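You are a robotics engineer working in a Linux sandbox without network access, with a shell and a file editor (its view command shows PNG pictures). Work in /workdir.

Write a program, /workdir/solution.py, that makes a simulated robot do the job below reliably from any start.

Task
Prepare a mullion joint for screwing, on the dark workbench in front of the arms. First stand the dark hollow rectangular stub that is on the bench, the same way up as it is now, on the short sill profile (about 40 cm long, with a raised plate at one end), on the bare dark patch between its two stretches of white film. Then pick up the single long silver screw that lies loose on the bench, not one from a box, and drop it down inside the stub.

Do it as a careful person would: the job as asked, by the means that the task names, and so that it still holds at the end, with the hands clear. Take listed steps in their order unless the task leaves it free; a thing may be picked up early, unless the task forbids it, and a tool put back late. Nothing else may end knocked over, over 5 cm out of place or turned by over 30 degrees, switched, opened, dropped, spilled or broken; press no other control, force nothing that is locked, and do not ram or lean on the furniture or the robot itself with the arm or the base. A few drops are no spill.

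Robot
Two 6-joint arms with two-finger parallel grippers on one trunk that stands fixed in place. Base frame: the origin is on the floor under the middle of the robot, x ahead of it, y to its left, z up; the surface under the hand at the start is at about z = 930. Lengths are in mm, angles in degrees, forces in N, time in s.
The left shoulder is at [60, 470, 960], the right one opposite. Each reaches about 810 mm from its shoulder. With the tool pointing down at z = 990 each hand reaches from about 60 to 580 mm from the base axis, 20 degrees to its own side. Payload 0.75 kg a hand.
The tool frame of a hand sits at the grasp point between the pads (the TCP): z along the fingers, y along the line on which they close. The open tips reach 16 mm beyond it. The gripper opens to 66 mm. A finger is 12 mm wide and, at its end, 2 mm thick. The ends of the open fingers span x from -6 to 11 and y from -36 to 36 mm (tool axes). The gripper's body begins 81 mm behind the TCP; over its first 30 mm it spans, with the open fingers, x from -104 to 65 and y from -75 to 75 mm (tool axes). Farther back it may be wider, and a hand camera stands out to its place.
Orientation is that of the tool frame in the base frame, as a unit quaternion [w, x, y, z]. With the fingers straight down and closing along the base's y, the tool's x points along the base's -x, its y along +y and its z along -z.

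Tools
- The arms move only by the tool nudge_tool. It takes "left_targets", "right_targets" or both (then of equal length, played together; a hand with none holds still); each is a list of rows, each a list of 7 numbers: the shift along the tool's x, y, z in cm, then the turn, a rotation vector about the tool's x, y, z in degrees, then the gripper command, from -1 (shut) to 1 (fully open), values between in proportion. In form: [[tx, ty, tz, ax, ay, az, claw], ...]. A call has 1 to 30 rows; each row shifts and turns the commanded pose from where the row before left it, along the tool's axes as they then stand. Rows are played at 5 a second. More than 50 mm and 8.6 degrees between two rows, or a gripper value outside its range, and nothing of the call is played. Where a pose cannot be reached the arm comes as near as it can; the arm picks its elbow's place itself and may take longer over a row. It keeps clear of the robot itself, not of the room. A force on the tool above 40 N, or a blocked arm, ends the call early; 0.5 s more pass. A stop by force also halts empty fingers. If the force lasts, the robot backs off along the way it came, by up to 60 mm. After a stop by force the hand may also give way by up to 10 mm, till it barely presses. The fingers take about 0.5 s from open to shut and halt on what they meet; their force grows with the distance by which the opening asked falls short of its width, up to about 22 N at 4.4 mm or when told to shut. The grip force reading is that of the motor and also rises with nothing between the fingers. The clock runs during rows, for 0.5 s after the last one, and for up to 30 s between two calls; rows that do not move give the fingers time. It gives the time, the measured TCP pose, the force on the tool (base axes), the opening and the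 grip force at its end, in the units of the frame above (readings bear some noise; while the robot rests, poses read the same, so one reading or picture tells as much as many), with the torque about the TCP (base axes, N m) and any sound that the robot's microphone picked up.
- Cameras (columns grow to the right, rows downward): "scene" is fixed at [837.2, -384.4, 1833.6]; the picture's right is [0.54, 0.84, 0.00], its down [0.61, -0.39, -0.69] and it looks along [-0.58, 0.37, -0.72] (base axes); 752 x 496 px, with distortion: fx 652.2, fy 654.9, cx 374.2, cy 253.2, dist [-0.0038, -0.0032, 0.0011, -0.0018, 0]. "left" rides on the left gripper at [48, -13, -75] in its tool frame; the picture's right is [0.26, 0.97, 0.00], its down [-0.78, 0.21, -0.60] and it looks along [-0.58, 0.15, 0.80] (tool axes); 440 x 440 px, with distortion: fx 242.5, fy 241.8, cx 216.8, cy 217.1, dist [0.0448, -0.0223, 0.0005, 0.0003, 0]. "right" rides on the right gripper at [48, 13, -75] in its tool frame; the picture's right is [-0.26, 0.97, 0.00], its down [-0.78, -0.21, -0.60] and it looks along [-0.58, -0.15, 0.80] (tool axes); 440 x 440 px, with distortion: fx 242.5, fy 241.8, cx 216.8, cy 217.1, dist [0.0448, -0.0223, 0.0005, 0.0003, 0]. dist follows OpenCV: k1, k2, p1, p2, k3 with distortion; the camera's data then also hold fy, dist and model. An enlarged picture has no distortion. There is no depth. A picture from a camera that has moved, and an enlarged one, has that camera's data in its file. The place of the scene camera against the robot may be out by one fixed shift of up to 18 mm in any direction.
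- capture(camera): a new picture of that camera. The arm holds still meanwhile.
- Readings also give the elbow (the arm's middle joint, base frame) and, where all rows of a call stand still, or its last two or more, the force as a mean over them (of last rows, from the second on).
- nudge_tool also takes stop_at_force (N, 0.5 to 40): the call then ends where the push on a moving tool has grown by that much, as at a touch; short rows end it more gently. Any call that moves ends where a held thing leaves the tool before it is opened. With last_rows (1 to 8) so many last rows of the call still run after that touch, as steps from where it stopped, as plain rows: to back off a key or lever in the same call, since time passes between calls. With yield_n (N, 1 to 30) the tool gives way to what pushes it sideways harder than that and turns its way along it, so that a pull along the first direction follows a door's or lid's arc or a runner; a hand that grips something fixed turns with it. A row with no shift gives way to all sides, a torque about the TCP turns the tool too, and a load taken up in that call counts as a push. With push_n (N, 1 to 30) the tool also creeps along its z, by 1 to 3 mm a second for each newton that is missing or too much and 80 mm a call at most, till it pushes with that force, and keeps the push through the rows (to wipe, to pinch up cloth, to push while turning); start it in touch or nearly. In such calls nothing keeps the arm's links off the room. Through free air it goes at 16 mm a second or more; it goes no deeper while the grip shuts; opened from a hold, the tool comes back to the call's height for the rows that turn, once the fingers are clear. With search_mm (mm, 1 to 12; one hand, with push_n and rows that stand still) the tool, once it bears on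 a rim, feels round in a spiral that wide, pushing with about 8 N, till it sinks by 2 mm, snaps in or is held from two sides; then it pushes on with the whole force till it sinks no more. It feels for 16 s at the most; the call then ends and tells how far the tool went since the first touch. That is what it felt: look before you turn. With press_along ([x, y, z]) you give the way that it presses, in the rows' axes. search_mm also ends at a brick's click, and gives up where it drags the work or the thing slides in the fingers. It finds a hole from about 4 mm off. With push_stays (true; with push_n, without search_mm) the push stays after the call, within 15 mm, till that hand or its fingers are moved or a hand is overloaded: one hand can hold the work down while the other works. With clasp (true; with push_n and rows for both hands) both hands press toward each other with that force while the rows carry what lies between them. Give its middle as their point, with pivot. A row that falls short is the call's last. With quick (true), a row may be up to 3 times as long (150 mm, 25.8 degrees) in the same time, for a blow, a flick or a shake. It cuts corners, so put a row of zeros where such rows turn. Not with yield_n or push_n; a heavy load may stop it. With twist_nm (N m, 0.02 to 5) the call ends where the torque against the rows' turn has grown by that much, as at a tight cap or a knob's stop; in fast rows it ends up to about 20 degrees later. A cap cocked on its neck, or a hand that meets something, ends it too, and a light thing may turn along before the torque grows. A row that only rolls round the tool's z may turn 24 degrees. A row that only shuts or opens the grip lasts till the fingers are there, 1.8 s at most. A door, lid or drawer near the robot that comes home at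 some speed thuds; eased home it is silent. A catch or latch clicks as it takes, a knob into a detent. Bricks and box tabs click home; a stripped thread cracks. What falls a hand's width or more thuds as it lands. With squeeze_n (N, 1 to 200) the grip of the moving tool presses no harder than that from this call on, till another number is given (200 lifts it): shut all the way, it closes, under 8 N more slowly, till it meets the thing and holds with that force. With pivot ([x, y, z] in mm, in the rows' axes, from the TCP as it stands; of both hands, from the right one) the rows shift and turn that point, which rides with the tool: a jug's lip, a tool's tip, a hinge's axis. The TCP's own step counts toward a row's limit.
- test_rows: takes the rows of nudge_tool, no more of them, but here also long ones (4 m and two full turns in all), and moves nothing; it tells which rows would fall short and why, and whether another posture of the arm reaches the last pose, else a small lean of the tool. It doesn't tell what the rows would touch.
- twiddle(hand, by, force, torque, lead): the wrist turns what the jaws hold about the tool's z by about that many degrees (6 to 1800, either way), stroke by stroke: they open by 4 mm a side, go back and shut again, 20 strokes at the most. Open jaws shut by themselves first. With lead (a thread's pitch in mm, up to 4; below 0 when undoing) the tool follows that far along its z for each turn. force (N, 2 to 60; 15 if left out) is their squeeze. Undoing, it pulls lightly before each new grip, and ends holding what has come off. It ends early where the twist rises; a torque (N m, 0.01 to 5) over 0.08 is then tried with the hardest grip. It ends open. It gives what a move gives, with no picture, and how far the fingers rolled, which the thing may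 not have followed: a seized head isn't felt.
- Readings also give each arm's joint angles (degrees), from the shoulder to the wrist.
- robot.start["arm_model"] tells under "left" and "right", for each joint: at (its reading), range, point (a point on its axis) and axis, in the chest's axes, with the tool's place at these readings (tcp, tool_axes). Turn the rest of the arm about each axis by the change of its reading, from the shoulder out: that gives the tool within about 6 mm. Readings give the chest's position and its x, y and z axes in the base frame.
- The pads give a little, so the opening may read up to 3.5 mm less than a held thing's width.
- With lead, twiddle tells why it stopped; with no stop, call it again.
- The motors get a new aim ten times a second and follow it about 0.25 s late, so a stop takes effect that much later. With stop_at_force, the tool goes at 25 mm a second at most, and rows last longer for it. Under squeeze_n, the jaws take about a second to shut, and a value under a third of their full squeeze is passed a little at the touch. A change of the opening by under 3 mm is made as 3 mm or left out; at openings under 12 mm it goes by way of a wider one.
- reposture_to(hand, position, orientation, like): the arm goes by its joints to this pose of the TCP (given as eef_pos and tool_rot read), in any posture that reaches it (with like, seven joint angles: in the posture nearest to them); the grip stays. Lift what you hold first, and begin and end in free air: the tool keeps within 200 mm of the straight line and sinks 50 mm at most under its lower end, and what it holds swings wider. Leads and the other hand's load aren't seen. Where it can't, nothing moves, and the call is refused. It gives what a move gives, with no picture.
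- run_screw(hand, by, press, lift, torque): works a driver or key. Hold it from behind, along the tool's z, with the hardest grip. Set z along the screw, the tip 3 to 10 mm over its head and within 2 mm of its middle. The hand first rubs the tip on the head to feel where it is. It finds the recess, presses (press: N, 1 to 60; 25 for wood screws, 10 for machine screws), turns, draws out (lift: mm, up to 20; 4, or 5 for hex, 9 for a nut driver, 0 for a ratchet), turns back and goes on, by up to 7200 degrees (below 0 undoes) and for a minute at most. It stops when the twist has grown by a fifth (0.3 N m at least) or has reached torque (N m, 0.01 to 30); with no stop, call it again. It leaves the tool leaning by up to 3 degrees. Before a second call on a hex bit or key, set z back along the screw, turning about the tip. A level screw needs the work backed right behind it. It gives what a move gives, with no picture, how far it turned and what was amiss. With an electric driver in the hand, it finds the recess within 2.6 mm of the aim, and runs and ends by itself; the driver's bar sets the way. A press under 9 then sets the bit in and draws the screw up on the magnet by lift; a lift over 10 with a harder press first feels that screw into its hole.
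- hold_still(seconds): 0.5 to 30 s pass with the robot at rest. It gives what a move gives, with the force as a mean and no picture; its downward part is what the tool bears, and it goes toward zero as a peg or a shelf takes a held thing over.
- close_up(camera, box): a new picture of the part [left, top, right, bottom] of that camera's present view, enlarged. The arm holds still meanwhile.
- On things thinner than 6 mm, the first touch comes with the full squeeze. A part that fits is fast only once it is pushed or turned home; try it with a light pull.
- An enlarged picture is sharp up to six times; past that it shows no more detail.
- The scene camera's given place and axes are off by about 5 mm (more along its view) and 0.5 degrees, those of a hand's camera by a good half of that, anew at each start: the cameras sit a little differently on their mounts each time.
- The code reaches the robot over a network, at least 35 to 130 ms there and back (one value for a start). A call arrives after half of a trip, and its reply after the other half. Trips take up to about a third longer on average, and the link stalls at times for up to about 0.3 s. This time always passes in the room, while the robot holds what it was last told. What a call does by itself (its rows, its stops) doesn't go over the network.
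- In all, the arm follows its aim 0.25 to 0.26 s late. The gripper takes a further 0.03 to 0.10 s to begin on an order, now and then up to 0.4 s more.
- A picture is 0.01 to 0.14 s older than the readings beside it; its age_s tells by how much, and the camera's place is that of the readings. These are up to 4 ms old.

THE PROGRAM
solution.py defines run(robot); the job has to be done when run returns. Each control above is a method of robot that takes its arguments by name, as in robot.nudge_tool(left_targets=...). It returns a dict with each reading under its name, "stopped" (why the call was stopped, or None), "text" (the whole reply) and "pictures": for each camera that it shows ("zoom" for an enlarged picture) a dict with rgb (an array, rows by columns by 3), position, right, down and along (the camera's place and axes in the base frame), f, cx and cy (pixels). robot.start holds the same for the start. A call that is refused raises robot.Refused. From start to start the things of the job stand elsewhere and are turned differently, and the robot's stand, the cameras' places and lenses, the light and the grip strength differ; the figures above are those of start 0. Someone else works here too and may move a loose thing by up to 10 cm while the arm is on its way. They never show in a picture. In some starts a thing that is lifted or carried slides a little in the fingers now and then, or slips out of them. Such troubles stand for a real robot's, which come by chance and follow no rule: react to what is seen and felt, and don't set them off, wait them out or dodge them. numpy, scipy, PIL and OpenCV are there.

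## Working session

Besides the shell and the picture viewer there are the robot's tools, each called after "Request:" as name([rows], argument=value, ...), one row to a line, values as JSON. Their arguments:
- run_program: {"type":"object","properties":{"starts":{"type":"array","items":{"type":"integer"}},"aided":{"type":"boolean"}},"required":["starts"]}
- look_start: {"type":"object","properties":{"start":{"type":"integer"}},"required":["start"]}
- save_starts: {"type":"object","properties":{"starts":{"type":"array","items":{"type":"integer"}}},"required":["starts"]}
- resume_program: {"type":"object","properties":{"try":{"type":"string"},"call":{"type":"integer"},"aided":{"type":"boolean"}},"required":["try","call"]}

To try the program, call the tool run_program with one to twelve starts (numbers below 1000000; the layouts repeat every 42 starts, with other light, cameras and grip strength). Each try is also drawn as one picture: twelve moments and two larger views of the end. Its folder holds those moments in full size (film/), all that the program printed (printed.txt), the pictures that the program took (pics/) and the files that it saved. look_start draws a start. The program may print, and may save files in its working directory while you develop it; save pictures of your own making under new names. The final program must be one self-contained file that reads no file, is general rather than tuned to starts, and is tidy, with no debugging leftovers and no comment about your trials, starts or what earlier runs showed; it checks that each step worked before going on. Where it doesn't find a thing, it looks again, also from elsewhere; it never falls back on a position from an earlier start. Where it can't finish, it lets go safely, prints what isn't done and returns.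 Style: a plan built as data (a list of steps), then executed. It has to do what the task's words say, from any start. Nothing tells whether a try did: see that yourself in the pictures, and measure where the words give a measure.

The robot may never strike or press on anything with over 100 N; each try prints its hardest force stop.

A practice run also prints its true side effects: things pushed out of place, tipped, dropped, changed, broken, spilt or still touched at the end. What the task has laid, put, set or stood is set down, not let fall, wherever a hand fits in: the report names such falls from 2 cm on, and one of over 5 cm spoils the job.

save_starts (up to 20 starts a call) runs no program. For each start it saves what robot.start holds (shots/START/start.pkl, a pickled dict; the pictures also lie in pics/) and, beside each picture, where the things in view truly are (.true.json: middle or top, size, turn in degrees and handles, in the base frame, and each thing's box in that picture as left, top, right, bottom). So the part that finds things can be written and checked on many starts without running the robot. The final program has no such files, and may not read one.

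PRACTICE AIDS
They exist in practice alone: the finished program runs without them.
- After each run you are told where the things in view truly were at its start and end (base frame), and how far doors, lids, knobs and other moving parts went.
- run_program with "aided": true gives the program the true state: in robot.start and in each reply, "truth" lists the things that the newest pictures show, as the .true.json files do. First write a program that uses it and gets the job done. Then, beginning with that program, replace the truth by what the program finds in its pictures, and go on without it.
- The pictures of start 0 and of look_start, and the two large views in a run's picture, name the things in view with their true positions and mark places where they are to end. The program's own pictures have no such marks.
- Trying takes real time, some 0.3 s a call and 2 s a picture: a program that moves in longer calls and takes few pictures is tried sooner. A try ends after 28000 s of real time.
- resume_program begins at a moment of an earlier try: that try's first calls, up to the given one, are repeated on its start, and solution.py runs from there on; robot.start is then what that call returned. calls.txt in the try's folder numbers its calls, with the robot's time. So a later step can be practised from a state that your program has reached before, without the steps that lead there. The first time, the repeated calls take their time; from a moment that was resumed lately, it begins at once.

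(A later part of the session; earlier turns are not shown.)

```bash
cd /workdir && ls && wc -l src/* && cat runs/015_start30/trace.txt | head -150
```

```text
cat.py
dev.py
f.py
fing.pkl
fing.py
fing2.py
fing3.pkl
fing3.py
fr.pkl
head.py
lib.py
mk.sh
mont.py
obs.pkl
pics
plot.py
runs
s.sh
shots
solution.py
src
src_old
start0
t1.py
t10.py
t11.py
t12.py
t13.py
t14.py
t15.py
t16.py
t17.py
t18.py
t2.py
t3.py
t4.py
t5.py
t6.py
t7.py
t8.py
t9.py
tab.py
v
   77 src/a_base.py
  165 src/b_view.py
  140 src/c_find.py
  146 src/d_kin.py
  169 src/e_arm.py
  159 src/f_world.py
  116 src/g_plan.py
  292 src/h_job.py
   80 src/z_trace.py
 1344 total
  1   0.0       truth  stub [354.0, 105.0, 955.0] -132.0 tilt 0
  1   0.0       truth screw [461.0, -128.0, 934.0] -90.0 tilt 0
  1   0.0     sight scene rim seen 0.88 agr 1.00 n 152
  1   0.0     record stub True pre None post [ 0.2  0.  -0.5 -0.1  0.1 -0. ] [350.6 115.1 980.0 y-132.7] [ 0.   2.5  3.7 -0.1 -0.   0. ]
  1   0.0     sight scene film seen 1.00 agr 0.98 n 209
  1   0.0     record sill True pre None post [ 1.4 -0.1  3.4 -0.1 -0.3 -0. ] [546.3 71.2 975.0 y89.6] [-0.1 -0.   0.2 -0.4  0.1 -0.1]
  1   0.0     sight left rim seen 0.82 agr 1.00 n 141
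  1   0.0     record stub True pre [-10.4 -20.3  -4.8  -2.3  -0.5  -2.1] post [-0.2 -0.1  0.1 -0.2 -0.9 -0.3] [350.1 108.2 980.0 y-132.5] [ 0.2  0.1  0.3  0.2  1.7  1.9 -0.1  0.8  0.5]
  1   0.0     sight scene rim seen 0.85 agr 1.00 n 147
  1   0.0     record stub True pre [ 0.8  0.  -1.5 -0.   0.1  0.1] post [ 0.5  0.  -1.  -0.1  0.1  0. ] [350.4 108.3 980.0 y-132.5] [-4.4 -5.9  5.1 -0.4  0.  -0.2]
  1   0.0     sight scene film seen 0.95 agr 0.98 n 199
  1   0.0     record sill True pre [ 1.3 -0.2  3.4  0.1 -0.4 -0. ] post [ 1.  -0.1  2.6  0.1 -0.3 -0. ] [546.7 62.1 975.0 y89.8] [-4.9 -6.9  4.2 -0.5  0.  -0.2]
  1   0.0 FIND_SCREW
  2   5.7     moved l 12 [299.6 471.3 1169.8 | -0.2 0.1 -0.8] err [-0.4  1.3  0. ] op 66.1 F [11. -1. 11.]
  3   5.7       truth  stub [354.0, 105.0, 955.0] -132.0 tilt 0
  3   5.7       truth screw [461.0, -128.0, 934.0] -90.0 tilt 0
  4   5.7     screws scene [('0.83', '[456.6 -125.7 933.5 y89.8]')]
  5   5.7     screws scene []
  6   5.7     screws scene []
  6   5.7 PICK_UP stub
  6   5.7   leg stub left cost 9.3 [0.0 0.0 -22.0 | 0.0 45.0 0.0] 66.0 [-5.0 0.0 50.0 y-95.0]
  6   5.7 SURVEY
  7  13.0     moved l 30 [336.7 122.5 1089.6 | -51.2 9.9 0.4] err [-1.8 -1.1  1.3] op 66.1 F [ 13. -16.   9.]
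  8  13.0       truth  stub [354.0, 105.0, 955.0] -132.0 tilt 0
  8  13.0       truth screw [461.0, -128.0, 934.0] -90.0 tilt 0
  8  13.0     sight left rim seen 0.99 agr 1.00 n 172
  8  13.0     record stub True pre [-1.3  0.9 -0.1 -0.3 -1.2 -0.3] post [-0.1  0.2 -0.1  0.1 -0.6 -0.2] [347.6 107.8 980.0 y-132.5] [ 0.4 -0.1 -0.  -0.5  2.3  2.  -2.  -0.2  3.5]
  8  13.0     sight left film seen 0.82 agr 0.98 n 170
  8  13.0     record sill True pre [-0.3 -0.5 -0.6  0.3  0.3  0.1] post [-0.3 -0.4 -0.3  0.1  0.1  0. ] [542.9 59.8 975.0 y89.8] [ 0.4 -0.1 -0.1 -0.7  2.3  1.9 -2.1 -0.1  3.6]
  9  16.2     moved l 10 [450.0 -55.2 1086.4 | -53.9 54.5 0.6] err [ 1.6  0.9 -3.4] op 66.1 F [1. 0. 4.]
 10  16.2       truth  stub [354.0, 105.0, 955.0] -132.0 tilt 0
 10  16.2       truth screw [461.0, -128.0, 934.0] -90.0 tilt 0
 10  16.2     sight left film seen 0.62 agr 0.95 n 126
 10  16.2     record sill True pre [-0.9  1.4 -0.5  0.1  0.1 -0.5] post [ 0.4 -0.1 -0.1 -0.   0.  -0.3] [542.0 59.0 975.0 y89.9] [ 0.1 -0.1 -0.1 -0.6  2.3  1.6 -2.  -0.2  3.5]
 11  18.7     moved l 8 [483.1 110.6 1089.3 | -40.2 35.2 -0.3] err [-2.  -3.1 -0.4] op 66.1 F [ 17. -16.   5.]
 12  18.7       truth  stub [354.0, 105.0, 955.0] -132.0 tilt 0
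 12  18.7       truth screw [461.0, -128.0, 934.0] -90.0 tilt 0
 12  18.7     sight left film seen 0.53 agr 0.99 n 111
 12  18.7     record sill True pre [-1.2 -0.8 -1.4 -0.6 -0.2 -0. ] post [-0.7 -0.8 -1.  -0.5 -0.1 -0. ] [541.9 59.8 975.0 y89.9] [ 0.1 -0.1 -0.  -0.5  2.2  1.6 -2.  -0.2  3.6]
 13  23.8     moved l 21 [362.7 123.5 1028.7 | -132.3 45.1 0.1] err [ 0.1 -0.5  1. ] op 66.1 F [ 3. -1.  7.]
 13  23.8 CONFIRM stub
 14  23.8       truth  stub [354.0, 105.0, 955.0] -132.0 tilt 0
 14  23.8       truth screw [461.0, -128.0, 934.0] -90.0 tilt 0
 14  23.8     sight left rim seen 0.93 agr 0.99 n 160
 14  23.8     record stub True pre [ 1.5  0.3 -0.2 -0.1 -0.2 -0.2] post [ 0.8  0.1 -0.4 -0.  -0.3 -0.1] [345.6 106.8 980.0 y-132.3] [ 0.1 -0.2  0.1 -0.4  2.3  1.6 -2.  -0.2  3.6]
 14  23.8   leg stub left cost 9.2 [0.0 0.0 -22.0 | 0.0 45.0 0.0] 66.0 [-5.0 0.0 50.0 y-95.0]
 14  23.8     grip 66.0 -> 66.1 [362.1 123.9 1029.0 | -132.2 45.1 -0.0]
 15  25.1     moved l 2 [360.6 121.9 1010.7 | -132.4 45.0 0.3] err [2.5 1.4 0.4] op 66.1 F [ 4. -0.  7.]
 16  25.9     moved l 1 [359.1 120.7 1009.3 | -132.3 44.8 -0.1] err [ 1.   0.2 -1. ] op 66.1 F [-0.  1.  5.]
 17  28.0     moved l 8 [346.0 107.4 958.7 | -131.9 44.7 -0.2] err [0.4 0.7 0.7] op 66.1 F [ 3. -2.  7.]
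 18  29.5     grip 0 -> 53.2 [345.9 107.3 958.3 | -132.0 45.0 -0.2]
 19  30.9     moved l 4 [345.7 106.7 978.1 | -131.9 45.1 -0.3] err [-0.1 -0.6 -2.2] op 53.2 F [ -1.  -1. -11.]
 19  30.9 SET_DOWN stub
 21  41.9     moved l 49 [536.4 60.3 1023.9 | -5.1 44.5 0.1] err [-0.  -0.6 -4.3] op 53.2 F [ 3. -2.  6.]
 22  43.5     moved l 5 [537.5 57.6 1014.3 | -5.2 44.7 0.1] err [-1.3 -0.6 -0.9] op 53.2 F [ 3. -3.  6.]
 23  44.2     moved l 1 [538.8 55.7 1007.5 | -5.1 44.7 -0.3] err [-0.9 -1.5 -2.8] op 53.2 F [ 4. -4.  6.]
 24  45.0     moved l 1 [539.2 54.9 1005.6 | -5.1 45.0 -0.4] err [-1.2 -1.4 -0.8] op 53.2 F [ 2. -4.  6.]
 25  45.8     moved l 1 [540.6 54.7 1004.1 | -5.2 45.3 -0.3] err [-0.6 -0.7  1.8] op 53.2 F [ 3. -5.  9.]
 26  46.5     moved l 1 [541.3 54.1 1004.1 | -5.4 45.5 -0.3] err [-0.6 -0.5  5.8] op 53.2 F [ 1. -2. 10.]
 27  47.3     moved l 1 [542.3 53.5 1003.7 | -5.5 45.9 -0.3] err [-0.3 -0.2  9.4] op 53.2 F [-3.  1.  9.]
 28  48.1     moved l 1 [542.3 53.4 1003.7 | -5.5 46.0 -0.3] err [ 1.  -1.9  2. ] op 53.2 F [ 0. -0.  6.]
 28  48.1   touched at 0.4
 28  48.1 LET_GO
 29  49.0     grip 66.0 -> 66.1 [540.4 54.7 999.3 | -5.2 45.0 0.0]
 30  52.4     moved l 14 [516.1 56.7 1069.9 | -5.3 45.1 0.2] err [ 0.3 -0.3  0.9] op 66.1 F [ 2. -0. -8.]
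 30  52.4     grip 66.0 -> 66.1 [516.1 56.7 1069.9 | -5.3 45.1 0.2]
 30  52.4 CONFIRM stub
 31  52.4       truth  stub [554.0, 54.0, 1000.0] -6.0 tilt 0
 31  52.4       truth screw [461.0, -128.0, 934.0] -90.0 tilt 0
 31  52.4     sight left rim seen 0.97 agr 0.99 n 165
 31  52.4     record stub True pre [-1.4  1.9 -1.5 -0.2 -0.   0.5] post [ 0.3  0.  -0.9 -0.2 -0.1 -0. ] [543.4 53.1 1025.0 y-5.6] [ 0.1 -0.1 -0.  -0.5  2.3  1.6 -2.1 -0.2  3.7]
 31  52.4     sight left film seen 0.30 agr 0.98 n 62
 31  52.4     record sill True pre [ 0.8 -2.8 -1.9 -0.   0.1 -0.2] post [ 0.5 -2.2 -1.6 -0.   0.1 -0.2] [541.4 59.9 975.0 y89.9] [ 0.1 -0.  -0.1 -0.5  2.3  1.6 -2.1 -0.2  3.7]
 31  52.4 PICK_UP screw
 31  52.4   leg screw left cost 29.7 [8.4 6.8 13.6 | -156.0 40.0 0.0] 18 None
 31  52.4 SURVEY
 33  62.0     moved l 38 [442.9 -98.0 1019.3 | -66.3 40.0 0.3] err [ 2.2 -1.4  0.4] op 66.1 F [ 4. -4.  7.]
 33  62.0 CONFIRM screw
 34  62.0       truth  stub [554.0, 54.0, 1000.0] -6.0 tilt 0
 34  62.0       truth screw [461.0, -128.0, 934.0] -90.0 tilt 0
 34  62.0     sight left film seen 0.46 agr 0.96 n 93
 34  62.0     record sill True pre [-0.6  1.7  0.   0.1  0.1  0.3] post [-0.7  1.4  0.2  0.1  0.   0.3] [541.8 59.5 975.0 y89.9] [ 0.1  0.1 -0.2 -0.6  2.3  1.6 -2.1 -0.2  3.7]
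 35  62.0     screws left [('0.88', '[451.7 -129.8 933.5 y91.2]'), ('0.88', '[451.7 -129.6 933.5 y91.2]'), ('0.37', '[500.8 -113.9 933.5 y89.8]')]
 35  62.0   leg screw left cost 29.0 [8.4 6.8 13.6 | -156.0 40.0 0.0] 18 None
 36  63.8     grip 18 -> 17.8 [443.1 -98.8 1011.0 | -66.0 39.7 0.1]
 37  65.3     moved l 4 [439.4 -106.2 998.1 | -64.6 40.0 0.0] err [ 1.8  0.1 -2.9] op 17.8 F [  8. -10.   7.]
 38  66.9 STOPPED stopped in row 4 (left hand): the force on the tool passed its limit at 40 N (the readings are from after the stop); the commanded pose is now the measured one
 38  66.9 RECOVER
 38  66.9 LET_GO
 39  67.9     grip 29.8 -> 29.7 [437.3 -106.6 1009.8 | -65.2 40.6 0.5]
 40  71.2     moved l 14 [420.9 -85.9 1091.1 | -65.6 41.8 0.8] err [-5.4 -1.4  9.7] op 29.7 F [ 4. -7. -2.]
 41  72.2     grip 66.0 -> 65.8 [420.7 -84.8 1093.2 | -65.6 41.8 0.8]
 41  72.2 PICK_UP screw
 41  72.2   leg screw left cost 29.0 [8.4 6.8 13.6 | -156.0 40.0 0.0] 18 None
 41  72.2 SURVEY
 42  75.6     moved l 12 [434.2 -99.9 1020.4 | -64.7 40.5 -0.0] err [-1.   1.2  1.5] op 65.8 F [-9. 11.  0.]
 42  75.6 CONFIRM screw
 43  75.6       truth  stub [554.0, 54.0, 1000.0] -6.0 tilt 0
 43  75.6       truth screw [461.0, -128.0, 934.0] -90.0 tilt 0
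 43  75.6     sight left film seen 0.44 agr 0.97 n 91
 43  75.6     record sill True pre [-2.2  0.8 -0.1  0.   0.1  0.5] post [-2.2  0.7  0.   0.   0.   0.4] [541.8 59.4 975.0 y89.9] [ 0.1  0.1 -0.2 -0.6  2.3  1.6 -2.1 -0.2  3.7]
 44  75.6     screws left [('0.84', '[451.6 -131.2 933.5 y91.4]')]
 44  75.6   leg screw left cost 30.3 [8.4 6.8 13.6 | -156.0 40.0 0.0] 18 None
 45  77.2     grip 18 -> 17.8 [434.5 -100.3 1018.6 | -64.7 40.4 -0.0]
 46  79.2     moved l 7 [434.7 -106.5 994.1 | -64.9 38.8 -0.1] err [-2.7  1.1 -6.9] op 17.8 F [-16.  22.  -4.]
 47  80.6 STOPPED stopped in row 4 (left hand): the force on the tool passed its limit at 40 N (the readings are from after the stop); the commanded pose is now the measured one
 47  80.6 RECOVER
 47  80.6 LET_GO
 48  81.6     grip 29.8 -> 29.7 [437.3 -110.5 1010.8 | -64.6 41.4 -0.1]
 49  85.0     moved l 14 [425.0 -86.9 1084.9 | -64.8 41.6 0.2] err [-1.2  0.9  2.9] op 29.7 F [-0. -0. -8.]
 50  85.9     grip 66.0 -> 65.8 [424.8 -86.2 1090.6 | -64.4 42.0 -0.2]
 50  85.9 PICK_UP screw
 50  85.9   leg screw left cost 30.3 [8.4 6.8 13.6 | -156.0 40.0 0.0] 18 None
 50  85.9 SURVEY
 51  89.2     moved l 12 [436.9 -102.0 1021.4 | -64.6 40.6 0.2] err [1.9 0.6 2.5] op 65.8 F [ 3. -4.  7.]
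 51  89.2 CONFIRM screw
 52  89.2       truth  stub [554.0, 54.0, 1000.0] -6.0 tilt 0
 52  89.2       truth screw [461.0, -128.0, 934.0] -90.0 tilt 0
 52  89.2     sight left film seen 0.45 agr 0.94 n 90
 52  89.2     record sill True pre [-1.1  0.1  0.1 -0.   0.1  0.3] post [-1.1  0.1  0.1 -0.   0.   0.2] [541.8 59.5 975.0 y89.9] [ 0.1  0.  -0.2 -0.6  2.3  1.6 -2.1 -0.2  3.7]
 53  89.2     screws left [('0.87', '[451.3 -130.5 933.5 y91.3]'), ('0.87', '[451.3 -130.1 933.5 y91.3]')]
 53  89.2   leg screw left cost 29.3 [8.4 6.8 13.6 | -156.0 40.0 0.0] 18 None
 54  90.9     grip 18 -> 17.8 [436.4 -102.6 1017.0 | -64.4 40.1 -0.1]
 55  92.4     moved l 5 [437.6 -106.9 1003.5 | -64.5 40.2 -0.3] err [0.4 0.1 2.5] op 17.8 F [ 4. -5.  7.]
 56  95.8     moved l 14 [442.2 -120.4 954.2 | -64.8 39.0 0.0] err [-0.7 -0.4 -6.9] op 17.8 F [-18.  27.  -3.]
 57  97.4     moved l 4 [442.0 -122.0 952.8 | -64.8 39.6 -0.2] err [-0.8 -2.  -8.3] op 17.5 F [ 17. -26.   9.]
 58  98.8     moved l 4 [442.5 -120.0 956.3 | -64.3 39.7 -0.3] err [-0.3 -0.1 -4.9] op 17.8 F [ 12. -17.   5.]
 59 100.1     moved l 4 [442.9 -120.7 969.0 | -65.2 40.5 0.4] err [ 0.1 -0.7  7.9] op 17.8 F [ 20. -29.   3.]
 60 101.5     moved l 4 [442.8 -120.4 959.4 | -64.4 40.1 -0.4] err [-0.1 -0.4 -1.8] op 17.8 F [  9. -15.   6.]
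 61 102.5     moved l 1 [444.2 -119.6 955.2 | -64.7 40.0 0.2] err [ 0.7  1.3 -0.2] op 17.8 F [-15.  20.  -5.]
 62 103.2     moved l 1 [444.8 -120.5 959.9 | -64.7 40.5 0.2] err [0.9 1.  8.5] op 17.8 F [ 1. -3.  5.]
 63 104.0     moved l 1 [444.1 -119.8 959.0 | -64.8 40.1 0.2] err [0.9 0.7 1.1] op 17.8 F [-10.  15.  -3.]
 63 104.0   touched at 12.8
 63 104.0 RECOVER
 63 104.0 LET_GO
 64 105.0     grip 29.8 -> 29.7 [444.1 -119.8 957.7 | -64.7 40.0 0.1]
 65 108.3     moved l 14 [433.6 -98.5 1029.1 | -64.5 40.1 -0.1] err [-0.9  0.9 -0.3] op 29.7 F [-2.  2. -9.]
 66 109.3     grip 66.0 -> 65.8 [433.4 -97.7 1038.0 | -64.5 40.5 0.2]
 69 125.4     moved l 71 [297.1 474.1 1162.5 | 0.2 -1.4 -1.6] err [-2.9  4.1 -7.3] op 65.8 F [13. -2.  9.]
 70 125.4       truth  stub [554.0, 54.0, 1000.0] -6.0 tilt 0
 70 125.4       truth screw [461.0, -128.0, 934.0] -89.0 tilt 0
 71 125.4     screws scene [('0.81', '[452.6 -128.9 933.5 y90.2]')]
 72 125.4     screws scene []
 73 125.4     screws scene []
 73 125.4 PICK_UP screw
 73 125.4   leg screw left cost 29.3 [8.4 6.8 13.6 | -156.0 40.0 0.0] 18 None
 73 125.4 SURVEY
 76 141.7     moved l 67 [435.9 -98.9 1031.5 | -65.5 41.1 0.8] err [-0.7  1.  12.6] op 65.8 F [-10.  12.  -2.]
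 76 141.7 CONFIRM screw
 77 141.7       truth  stub [554.0, 54.0, 1000.0] -6.0 tilt 0
```

```bash
cd /workdir && cat src/g_plan.py src/h_job.py
```

```text
# ---------------------------------------------------------------- choosing grasps and routes

# A set of tool poses in a thing's frame, each with the opening to come in with and a cost.
Holds = namedtuple("Holds", "poses openings costs")
# One carry: the hand's pose in the thing's frame, and where the thing is set down in the sill's
# frame; the screw's last carry has no such end.
Leg = namedtuple("Leg", "cost arm hold opening end")


def holds(entries):
    return Holds(*map(np.array, zip(*entries)))


def fingertips_at(point, yaw, lean):
    """The tool pose that has the lowest corner of the fingertips at a point."""
    return pose(point, facing(yaw, lean)) @ pose((-FINGER[0, 2], 0, -FINGER[0, 0]))


HOLDS = {
    "stub": holds(
        (flat_pose(0, 0, 0, flip) @ pose((-offset, 0, -depth), facing(0, lean)), WIDE_OPEN,
         (lean / 30) ** 2 + (offset / 14) ** 2 + (22 - depth) / 5)
        for flip, lean, offset, depth in product((0, 180), range(0, 56, 5), (0, 10, 20, 30), (22, 12))),
    "screw": holds(
        (flat_pose(0, side, 0, flip + skew) @ fingertips_at((-4, 0, -SCREW_LEVEL), 0, lean), opening,
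         (lean / 20) ** 2 + (skew / 12) ** 2 + 8 / (opening / 2 - abs(side)))
        for flip, skew, lean, (opening, side) in product(
            (0, 180), (0, -12, 12, -24, 24), range(0, 51, 10), ((28, 0), (18, 0), (18, 3), (18, -3), (12, 0)))),
}

# Where the fingers may let the screw go, in the stub's frame.
DROPS = holds(
    (flat_pose(0, 0, 0, flip) @ fingertips_at((along, 0, -depth), skew, lean), 13,
     (lean / 45) ** 2 + (skew / 12) ** 2 + (28 - depth) / 8 + (along / 20) ** 2)
    for flip, skew, lean, depth, along in product(
        (0, 180), (0, -10, 10, -20, 20), range(0, 61, 10), (28, 18, 8), (-15, -4, 8)))

# Where the stub may stand, in the sill's frame: across it, and squarely if that can be reached.
SEATS = holds((flat_pose(-5, 0, STUB_HEIGHT, across + skew), 0, (skew / 9) ** 2)
              for across, skew in product((90, -90), range(-25, 26, 5)))
SEAT_TOLERANCE = 8.0
DETOUR_COST = 10.0


def strain(arm, tools):
    return np.maximum(arm.strain(tools), arm.strain(backed_off(tools)))


def effort(place, arm, frame, options, load=Arm.NO_LOAD):
    """For each of the options in that frame, its cost with reach and room; infinite if it has none."""
    tools = frame @ options.poses
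    costs = options.costs + strain(arm, tools)
    for opening in set(options.openings):
        chosen = np.isfinite(costs) & (options.openings == opening)
        if chosen.any():
            points = np.vstack([hand_points(opening), load])
            room = np.min([place.clearance(backed_off(tools[chosen], share), points) for share in (0, 0.25)], axis=0)
            costs[chosen] += np.where(room > 1, 16 / np.maximum(room, 1), np.inf)
    return costs


def finish(place, name, arm):
    """For each hold: the cost of ending the thing's carry with it, and the thing's pose there."""
    count = len(HOLDS[name].costs)
    if name == "screw":
        return np.full(count, effort(place, arm, place.where("stub"), DROPS).min()), [None] * count
    seats = place.where("sill") @ SEATS.poses
    costs = SEATS.costs[:, None] + strain(arm, seats[:, None] @ HOLDS[name].poses)
    return costs.min(axis=0), SEATS.poses[costs.argmin(axis=0)]


def free_spots(place, name):
    """Poses for a thing on the bench, along the robot's side of the sill and clear of the other."""
    other, height = ("screw", STUB_HEIGHT) if name == "stub" else ("stub", SCREW_LEVEL)
    spots = place.near_side() @ np.array([
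        flat_pose(x, y, height, yaw) for x, y, yaw in product(range(-300, 301, 50), (160, 205), range(0, 360, 30))])
    if other in place.known:
        spots = spots[length(spots[:, :2, 3] - place.where(other)[:2, 3], axis=1) > 125]
    return spots


def next_leg(place, name):
    """The easiest carry to a thing's goal, or to a spot on the bench from which that is easier."""
    options, start = HOLDS[name], place.where(name)
    arms = list(place.arms.values())
    picks = np.array([effort(place, arm, start, options) for arm in arms])
    finishes, ends = zip(*(finish(place, name, arm) for arm in arms))
    costs = picks + finishes
    who, hold = np.unravel_index(np.argmin(costs), costs.shape)
    leg = Leg(costs[who, hold], arms[who], options.poses[hold], options.openings[hold], ends[who][hold])
    if leg.cost > 2 * DETOUR_COST:
        spots = free_spots(place, name)
        there = np.array([strain(arm, spots[:, None] @ options.poses) for arm in arms])
        onward = (there + options.costs + np.array(finishes)[:, None]).min(axis=(0, 2))
        onward += DETOUR_COST + length(spots[:, :2, 3] - start[:2, 3], axis=1) / 100
        costs = picks[:, None] + there + onward[:, None]
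        who, spot, hold = np.unravel_index(np.argmin(costs), costs.shape)
        if costs[who, spot, hold] < leg.cost:
            leg = Leg(costs[who, spot, hold], arms[who], options.poses[hold], options.openings[hold],
                      inverse(place.where("sill")) @ spots[spot])
    if not np.isfinite(leg.cost):
        place.known.discard(name)
        raise Setback(f"no hand can take the {name} to its goal from where it is")
    return leg


def viewpoint(arm, point):
    """The cost and the tool pose of a high view with the point in the clear part of the picture."""
    heading = arm.linkage.heading(point)
    costs, tools = map(np.array, zip(*(
        (lean / 20 + distance / 40, pose(point, facing(heading, lean)) @ pose((0, 0, -distance)))
        for lean, distance in product(range(0, 61, 5), range(110, 321, 30)))))
    costs += arm.strain(tools) + 2 * arm.linkage.stretched(tools) + np.where(tools[:, 2, 3] > SILL_TOP + 105, 0, np.inf)
    return costs.min(), tools[costs.argmin()]


# ---------------------------------------------------------------- the job

# Millimetres to a row of a fifth of a second.
BRISK, CAREFUL, SLOW = 30, 16, 7
ROOM = 18.0
# The readings of the opening that show a thing to be in the fingers.
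GRIPS = {"stub": (STUB_WIDTH - 6, STUB_WIDTH + 4), "screw": (0.8, 10.5)}
BOXES = {"stub": STUB_BOX, "screw": SCREW_BOX}
LOOKOUTS = [(x, y, BENCH) for x in (400, 550) for y in (150, -100, 380, -330)]


class Job:
    def __init__(self, robot):
        self.place = Workplace(robot)
        self.arms = self.place.arms.values()
        self.first_views = [View(*entry) for entry in robot.start["pictures"].items()]
        self.surveyed, self.not_the_screw = set(), []
        self.carried = None
        self.screw_dropped = False

    # ------------------------------------------------------------ getting about

    def travel(self, arm, goal, within=np.inf):
        """Up, across and down to a pose, as low as leaves room over the sill and the stub."""
        for other in self.arms:
            if other is not arm:
                self.park(other)
        self.go_over(arm, goal, within)

    def go_over(self, arm, goal, within=np.inf):
        start, pace = arm.tool(), CAREFUL if len(arm.load) else BRISK
        for level in max(start[2, 3], goal[2, 3]) + np.arange(0, 150, 8):
            first, second = raised(start, level - start[2, 3]), raised(goal, level - goal[2, 3])
            across = np.array(arm.path(first, second, pace))
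            if (self.place.clearance(across, arm.points()).min() > ROOM
                    and arm.linkage.joints(across)[:, 4].min() > 14):
                break
        arm.move([*arm.path(start, first, CAREFUL), *across, *arm.path(across[-1], goal, CAREFUL)], within)

    def parking_pose(self, arm):
        return pose(arm.linkage.shoulder + (240, 0, 210), DOWN)

    def is_parked(self, arm):
        return length(gap(arm.tool(), self.parking_pose(arm))[:3]) < 70

    def park(self, arm):
        if not self.is_parked(arm):
            self.go_over(arm, self.parking_pose(arm))

    def clear_hands(self):
        for arm in self.arms:
            self.park(arm)

    def hands_are_clear(self):
        return all(map(self.is_parked, self.arms))

    # ------------------------------------------------------------ looking

    def look(self, arm):
        view = self.place.capture(arm.side)
        return view, self.place.study(view)

    def look_at(self, point, arms):
        """The view of a point from the arm that has the best one, or None if none gets there."""
        cost, tool, arm = min(((*viewpoint(arm, point), arm) for arm in arms), key=lambda entry: entry[0])
        if not np.isfinite(cost):
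            return None
        self.travel(arm, tool)
        return self.look(arm)[0]

    def survey(self, arm):
        """Lets an arm learn its errors from some views of the stub and the sill."""
        if arm.side not in self.surveyed:
            self.surveyed.add(arm.side)
            for point in (self.place.where("stub")[:3, 3],
                          *apply(self.place.where("sill"), [(-250, 0, 0), (0, 0, 0)])):
                self.look_at(point, [arm])

    def views_of_bench(self):
        """Views with the areas to search in them, from the cheapest on."""
        yield self.place.capture("scene"), WORK_AREA
        if not self.hands_are_clear():
            self.clear_hands()
            yield self.place.capture("scene"), WORK_AREA
        for point in LOOKOUTS:
            view = self.look_at(point, self.arms)
            if view:
                yield view, area_round(point, 330)

    def find_sill_and_stub(self):
        place = self.place
        for view, area in self.views_of_bench():
            for name, spot in (("stub", place.spot_stub), ("sill", place.spot_sill)):
                if name not in place.known:
                    spot(view, area)
            while self.first_views:
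                place.study(self.first_views.pop())
            if self.sill_and_stub_are_found():
                return

    def sill_and_stub_are_found(self):
        return {"sill", "stub"} <= self.place.known

    def bench_points(self):
        """Points along the robot's side of the sill."""
        return apply(self.place.near_side(), [(x, 160, 0) for x in (-240, 0, 240)])

    def spot_screw(self, view, points, radius):
        found = [entry for point in points for entry in self.place.screws_near(view, point, radius)
                 if view.camera != "scene"
                 or all(length(entry[1][:3, 3] - point) > 25 for point in self.not_the_screw)]
        if found:
            self.place.screw = max(found, key=lambda entry: entry[0])[1]
            self.place.known.add("screw")
        return bool(found)

    def find_screw(self):
        self.clear_hands()
        if self.spot_screw(self.place.capture("scene"), self.bench_points(), 140):
            return
        for point in self.bench_points():
            view = self.look_at(point, self.arms)
            if view and self.spot_screw(view, [point], 140):
                return

    def screw_is_found(self):
        return self.screw_dropped or "screw" in self.place.known

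    def confirm(self, arm, name):
        """Measures a thing anew from where the hand is."""
        view, seen = self.look(arm)
        point = self.place.where(name)[:3, 3]
        if name == "stub":
            if name in seen or self.place.spot_stub(view, area_round(point, 170)):
                return
        elif self.spot_screw(view, [point], 45) or self.spot_screw(view, [point], 120):
            return
        else:
            self.not_the_screw.append(point)
        self.place.known.discard(name)
        raise Setback(f"the {name} is not to be seen where it was")

    # ------------------------------------------------------------ handling

    def check_grip(self, arm, name):
        low, high = GRIPS[name]
        if not low < arm.opening < high:
            raise Setback(f"the {name} is not in the fingers")

    def approach(self, name):
        """Brings a hand before the thing, sees it there, and returns the carry to make."""
        leg = next_leg(self.place, name)
        for _ in range(4):
            self.survey(leg.arm)
            self.travel(leg.arm, backed_off(self.place.where(name) @ leg.hold))
            self.confirm(leg.arm, name)
            leg = next_leg(self.place, name)
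            rest = gap(leg.arm.tool(), backed_off(self.place.where(name) @ leg.hold))
            if length(rest[:3]) < 35 and length(rest[3:]) < 20:
                return leg
        raise Setback(f"the {name} does not stay where it is seen")

    def pick_up(self, name):
        """Takes the thing and lifts it a little; returns the carry with the hold as it came out."""
        leg = self.approach(name)
        arm, start = leg.arm, self.place.where(name)
        tool = start @ leg.hold
        arm.set_grip(leg.opening)
        arm.move_to(backed_off(tool, 0.75), CAREFUL, within=1.5)
        self.place.known.discard(name)
        if name == "stub":
            arm.move_to(tool, SLOW, within=2)
        else:
            arm.move_to(arm.above(tool, 14), SLOW, within=1.5)
            if arm.touch_down(tool) > 9:
                raise Setback("the fingers stopped above the bench")
        arm.set_grip(0)
        self.check_grip(arm, name)
        hold = inverse(start) @ arm.tool()
        hold = pose(hold[:3, 3] * (1, 0, 1), facing(180 * round(angles_of(hold)[0] / 180), angles_of(hold)[1]))
        arm.load = apply(inverse(hold), box_points(*BOXES[name], 14))
        self.carried = name, leg._replace(hold=hold, end=inverse(self.place.where("sill")) @ start)
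        arm.move_to(arm.above(arm.tool(), 22), SLOW)
        self.check_grip(arm, name)
        return leg._replace(hold=hold)

    def let_go(self, arm, opening):
        """Opens the fingers and takes the hand away the way it came in."""
        arm.set_grip(opening)
        arm.load, self.carried = Arm.NO_LOAD, None
        arm.move_to(backed_off(arm.tool()), SLOW)
        arm.set_grip(WIDE_OPEN)

    def set_down(self, name, leg):
        arm, end = leg.arm, self.place.where("sill") @ leg.end
        tool = end @ leg.hold
        self.travel(arm, arm.above(tool, 25), within=3)
        arm.move_to(arm.above(tool, 12), SLOW, within=1.5)
        self.check_grip(arm, name)
        arm.touch_down(tool)
        self.let_go(arm, leg.opening)
        self.place.expect(name, end)
        self.confirm(arm, name)

    def move_stub(self):
        if not self.screw_is_found():
            self.find_screw()
        self.screw_dropped = False
        self.set_down("stub", self.pick_up("stub"))

    def stub_is_seated(self):
        """Whether the stub was last seen amid the sill with all its corners over the bare patch."""
        if not self.sill_and_stub_are_found():
            return False
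        stub = inverse(self.place.where("sill")) @ self.place.where("stub")
        corners = apply(stub, box_points(*STUB_BOX))
        return np.abs(corners[:, 0]).max() < PATCH[0] and abs(stub[1, 3]) < SEAT_TOLERANCE

    def drop_pose(self, arm):
        costs = effort(self.place, arm, self.place.where("stub"), DROPS, arm.load)
        if not np.isfinite(costs.min()):
            raise Setback("the hand cannot bring the screw into the stub")
        return self.place.where("stub") @ DROPS.poses[costs.argmin()]

    def drop_screw(self, arm):
        self.travel(arm, backed_off(self.drop_pose(arm)))
        self.confirm(arm, "stub")
        if not self.stub_is_seated():
            raise Setback("the stub is no longer on the patch")
        tool = self.drop_pose(arm)
        self.travel(arm, backed_off(tool, 0.7), within=2)
        arm.move_to(tool, SLOW, within=2.5)
        self.check_grip(arm, "screw")
        self.let_go(arm, DROPS.openings[0])
        self.screw_dropped = True
        self.confirm(arm, "stub")

    def move_screw(self):
        leg = self.pick_up("screw")
        if leg.end is None:
            self.drop_screw(leg.arm)
        else:
            self.set_down("screw", leg)

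    def screw_is_dropped(self):
        return self.screw_dropped

    def recover(self):
        """Puts back what a hand still holds, and opens and lifts the hands."""
        if self.carried:
            name, leg = self.carried
            with suppress(Setback):
                self.check_grip(leg.arm, name)
                self.set_down(name, leg)
        for arm in self.arms:
            if arm.tool()[2, 3] < SILL_TOP + 100 or arm.grip < WIDE_OPEN:
                with suppress(Setback):
                    self.let_go(arm, min(max(arm.opening + 12, arm.grip), WIDE_OPEN))


Step = namedtuple("Step", "goal act is_done tries")

PLAN = [
    Step("find the sill and the stub", Job.find_sill_and_stub, Job.sill_and_stub_are_found, 6),
    Step("stand the stub on the bare patch", Job.move_stub, Job.stub_is_seated, 8),
    Step("find the screw", Job.find_screw, Job.screw_is_found, 6),
    Step("drop the screw into the stub", Job.move_screw, Job.screw_is_dropped, 10),
    Step("take the hands clear", Job.clear_hands, Job.hands_are_clear, 3),
]


def run(robot):
    """Works at the first step that is not done, till all are or one has used up its tries."""
    job, tries = Job(robot), Counter()
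    while True:
        left = [step for step in PLAN if not step.is_done(job)]
        if not left or tries[left[0].goal] == left[0].tries:
            break
        step = left[0]
        tries[step.goal] += 1
        try:
            step.act(job)
        except (Setback, robot.Refused) as trouble:
            print(f"Trying to {step.goal}: {trouble}")
            job.recover()
    if left:
        with suppress(Setback, robot.Refused):
            job.clear_hands()
    for step in PLAN:
        print("Done:" if step.is_done(job) else "NOT DONE:", step.goal)
```

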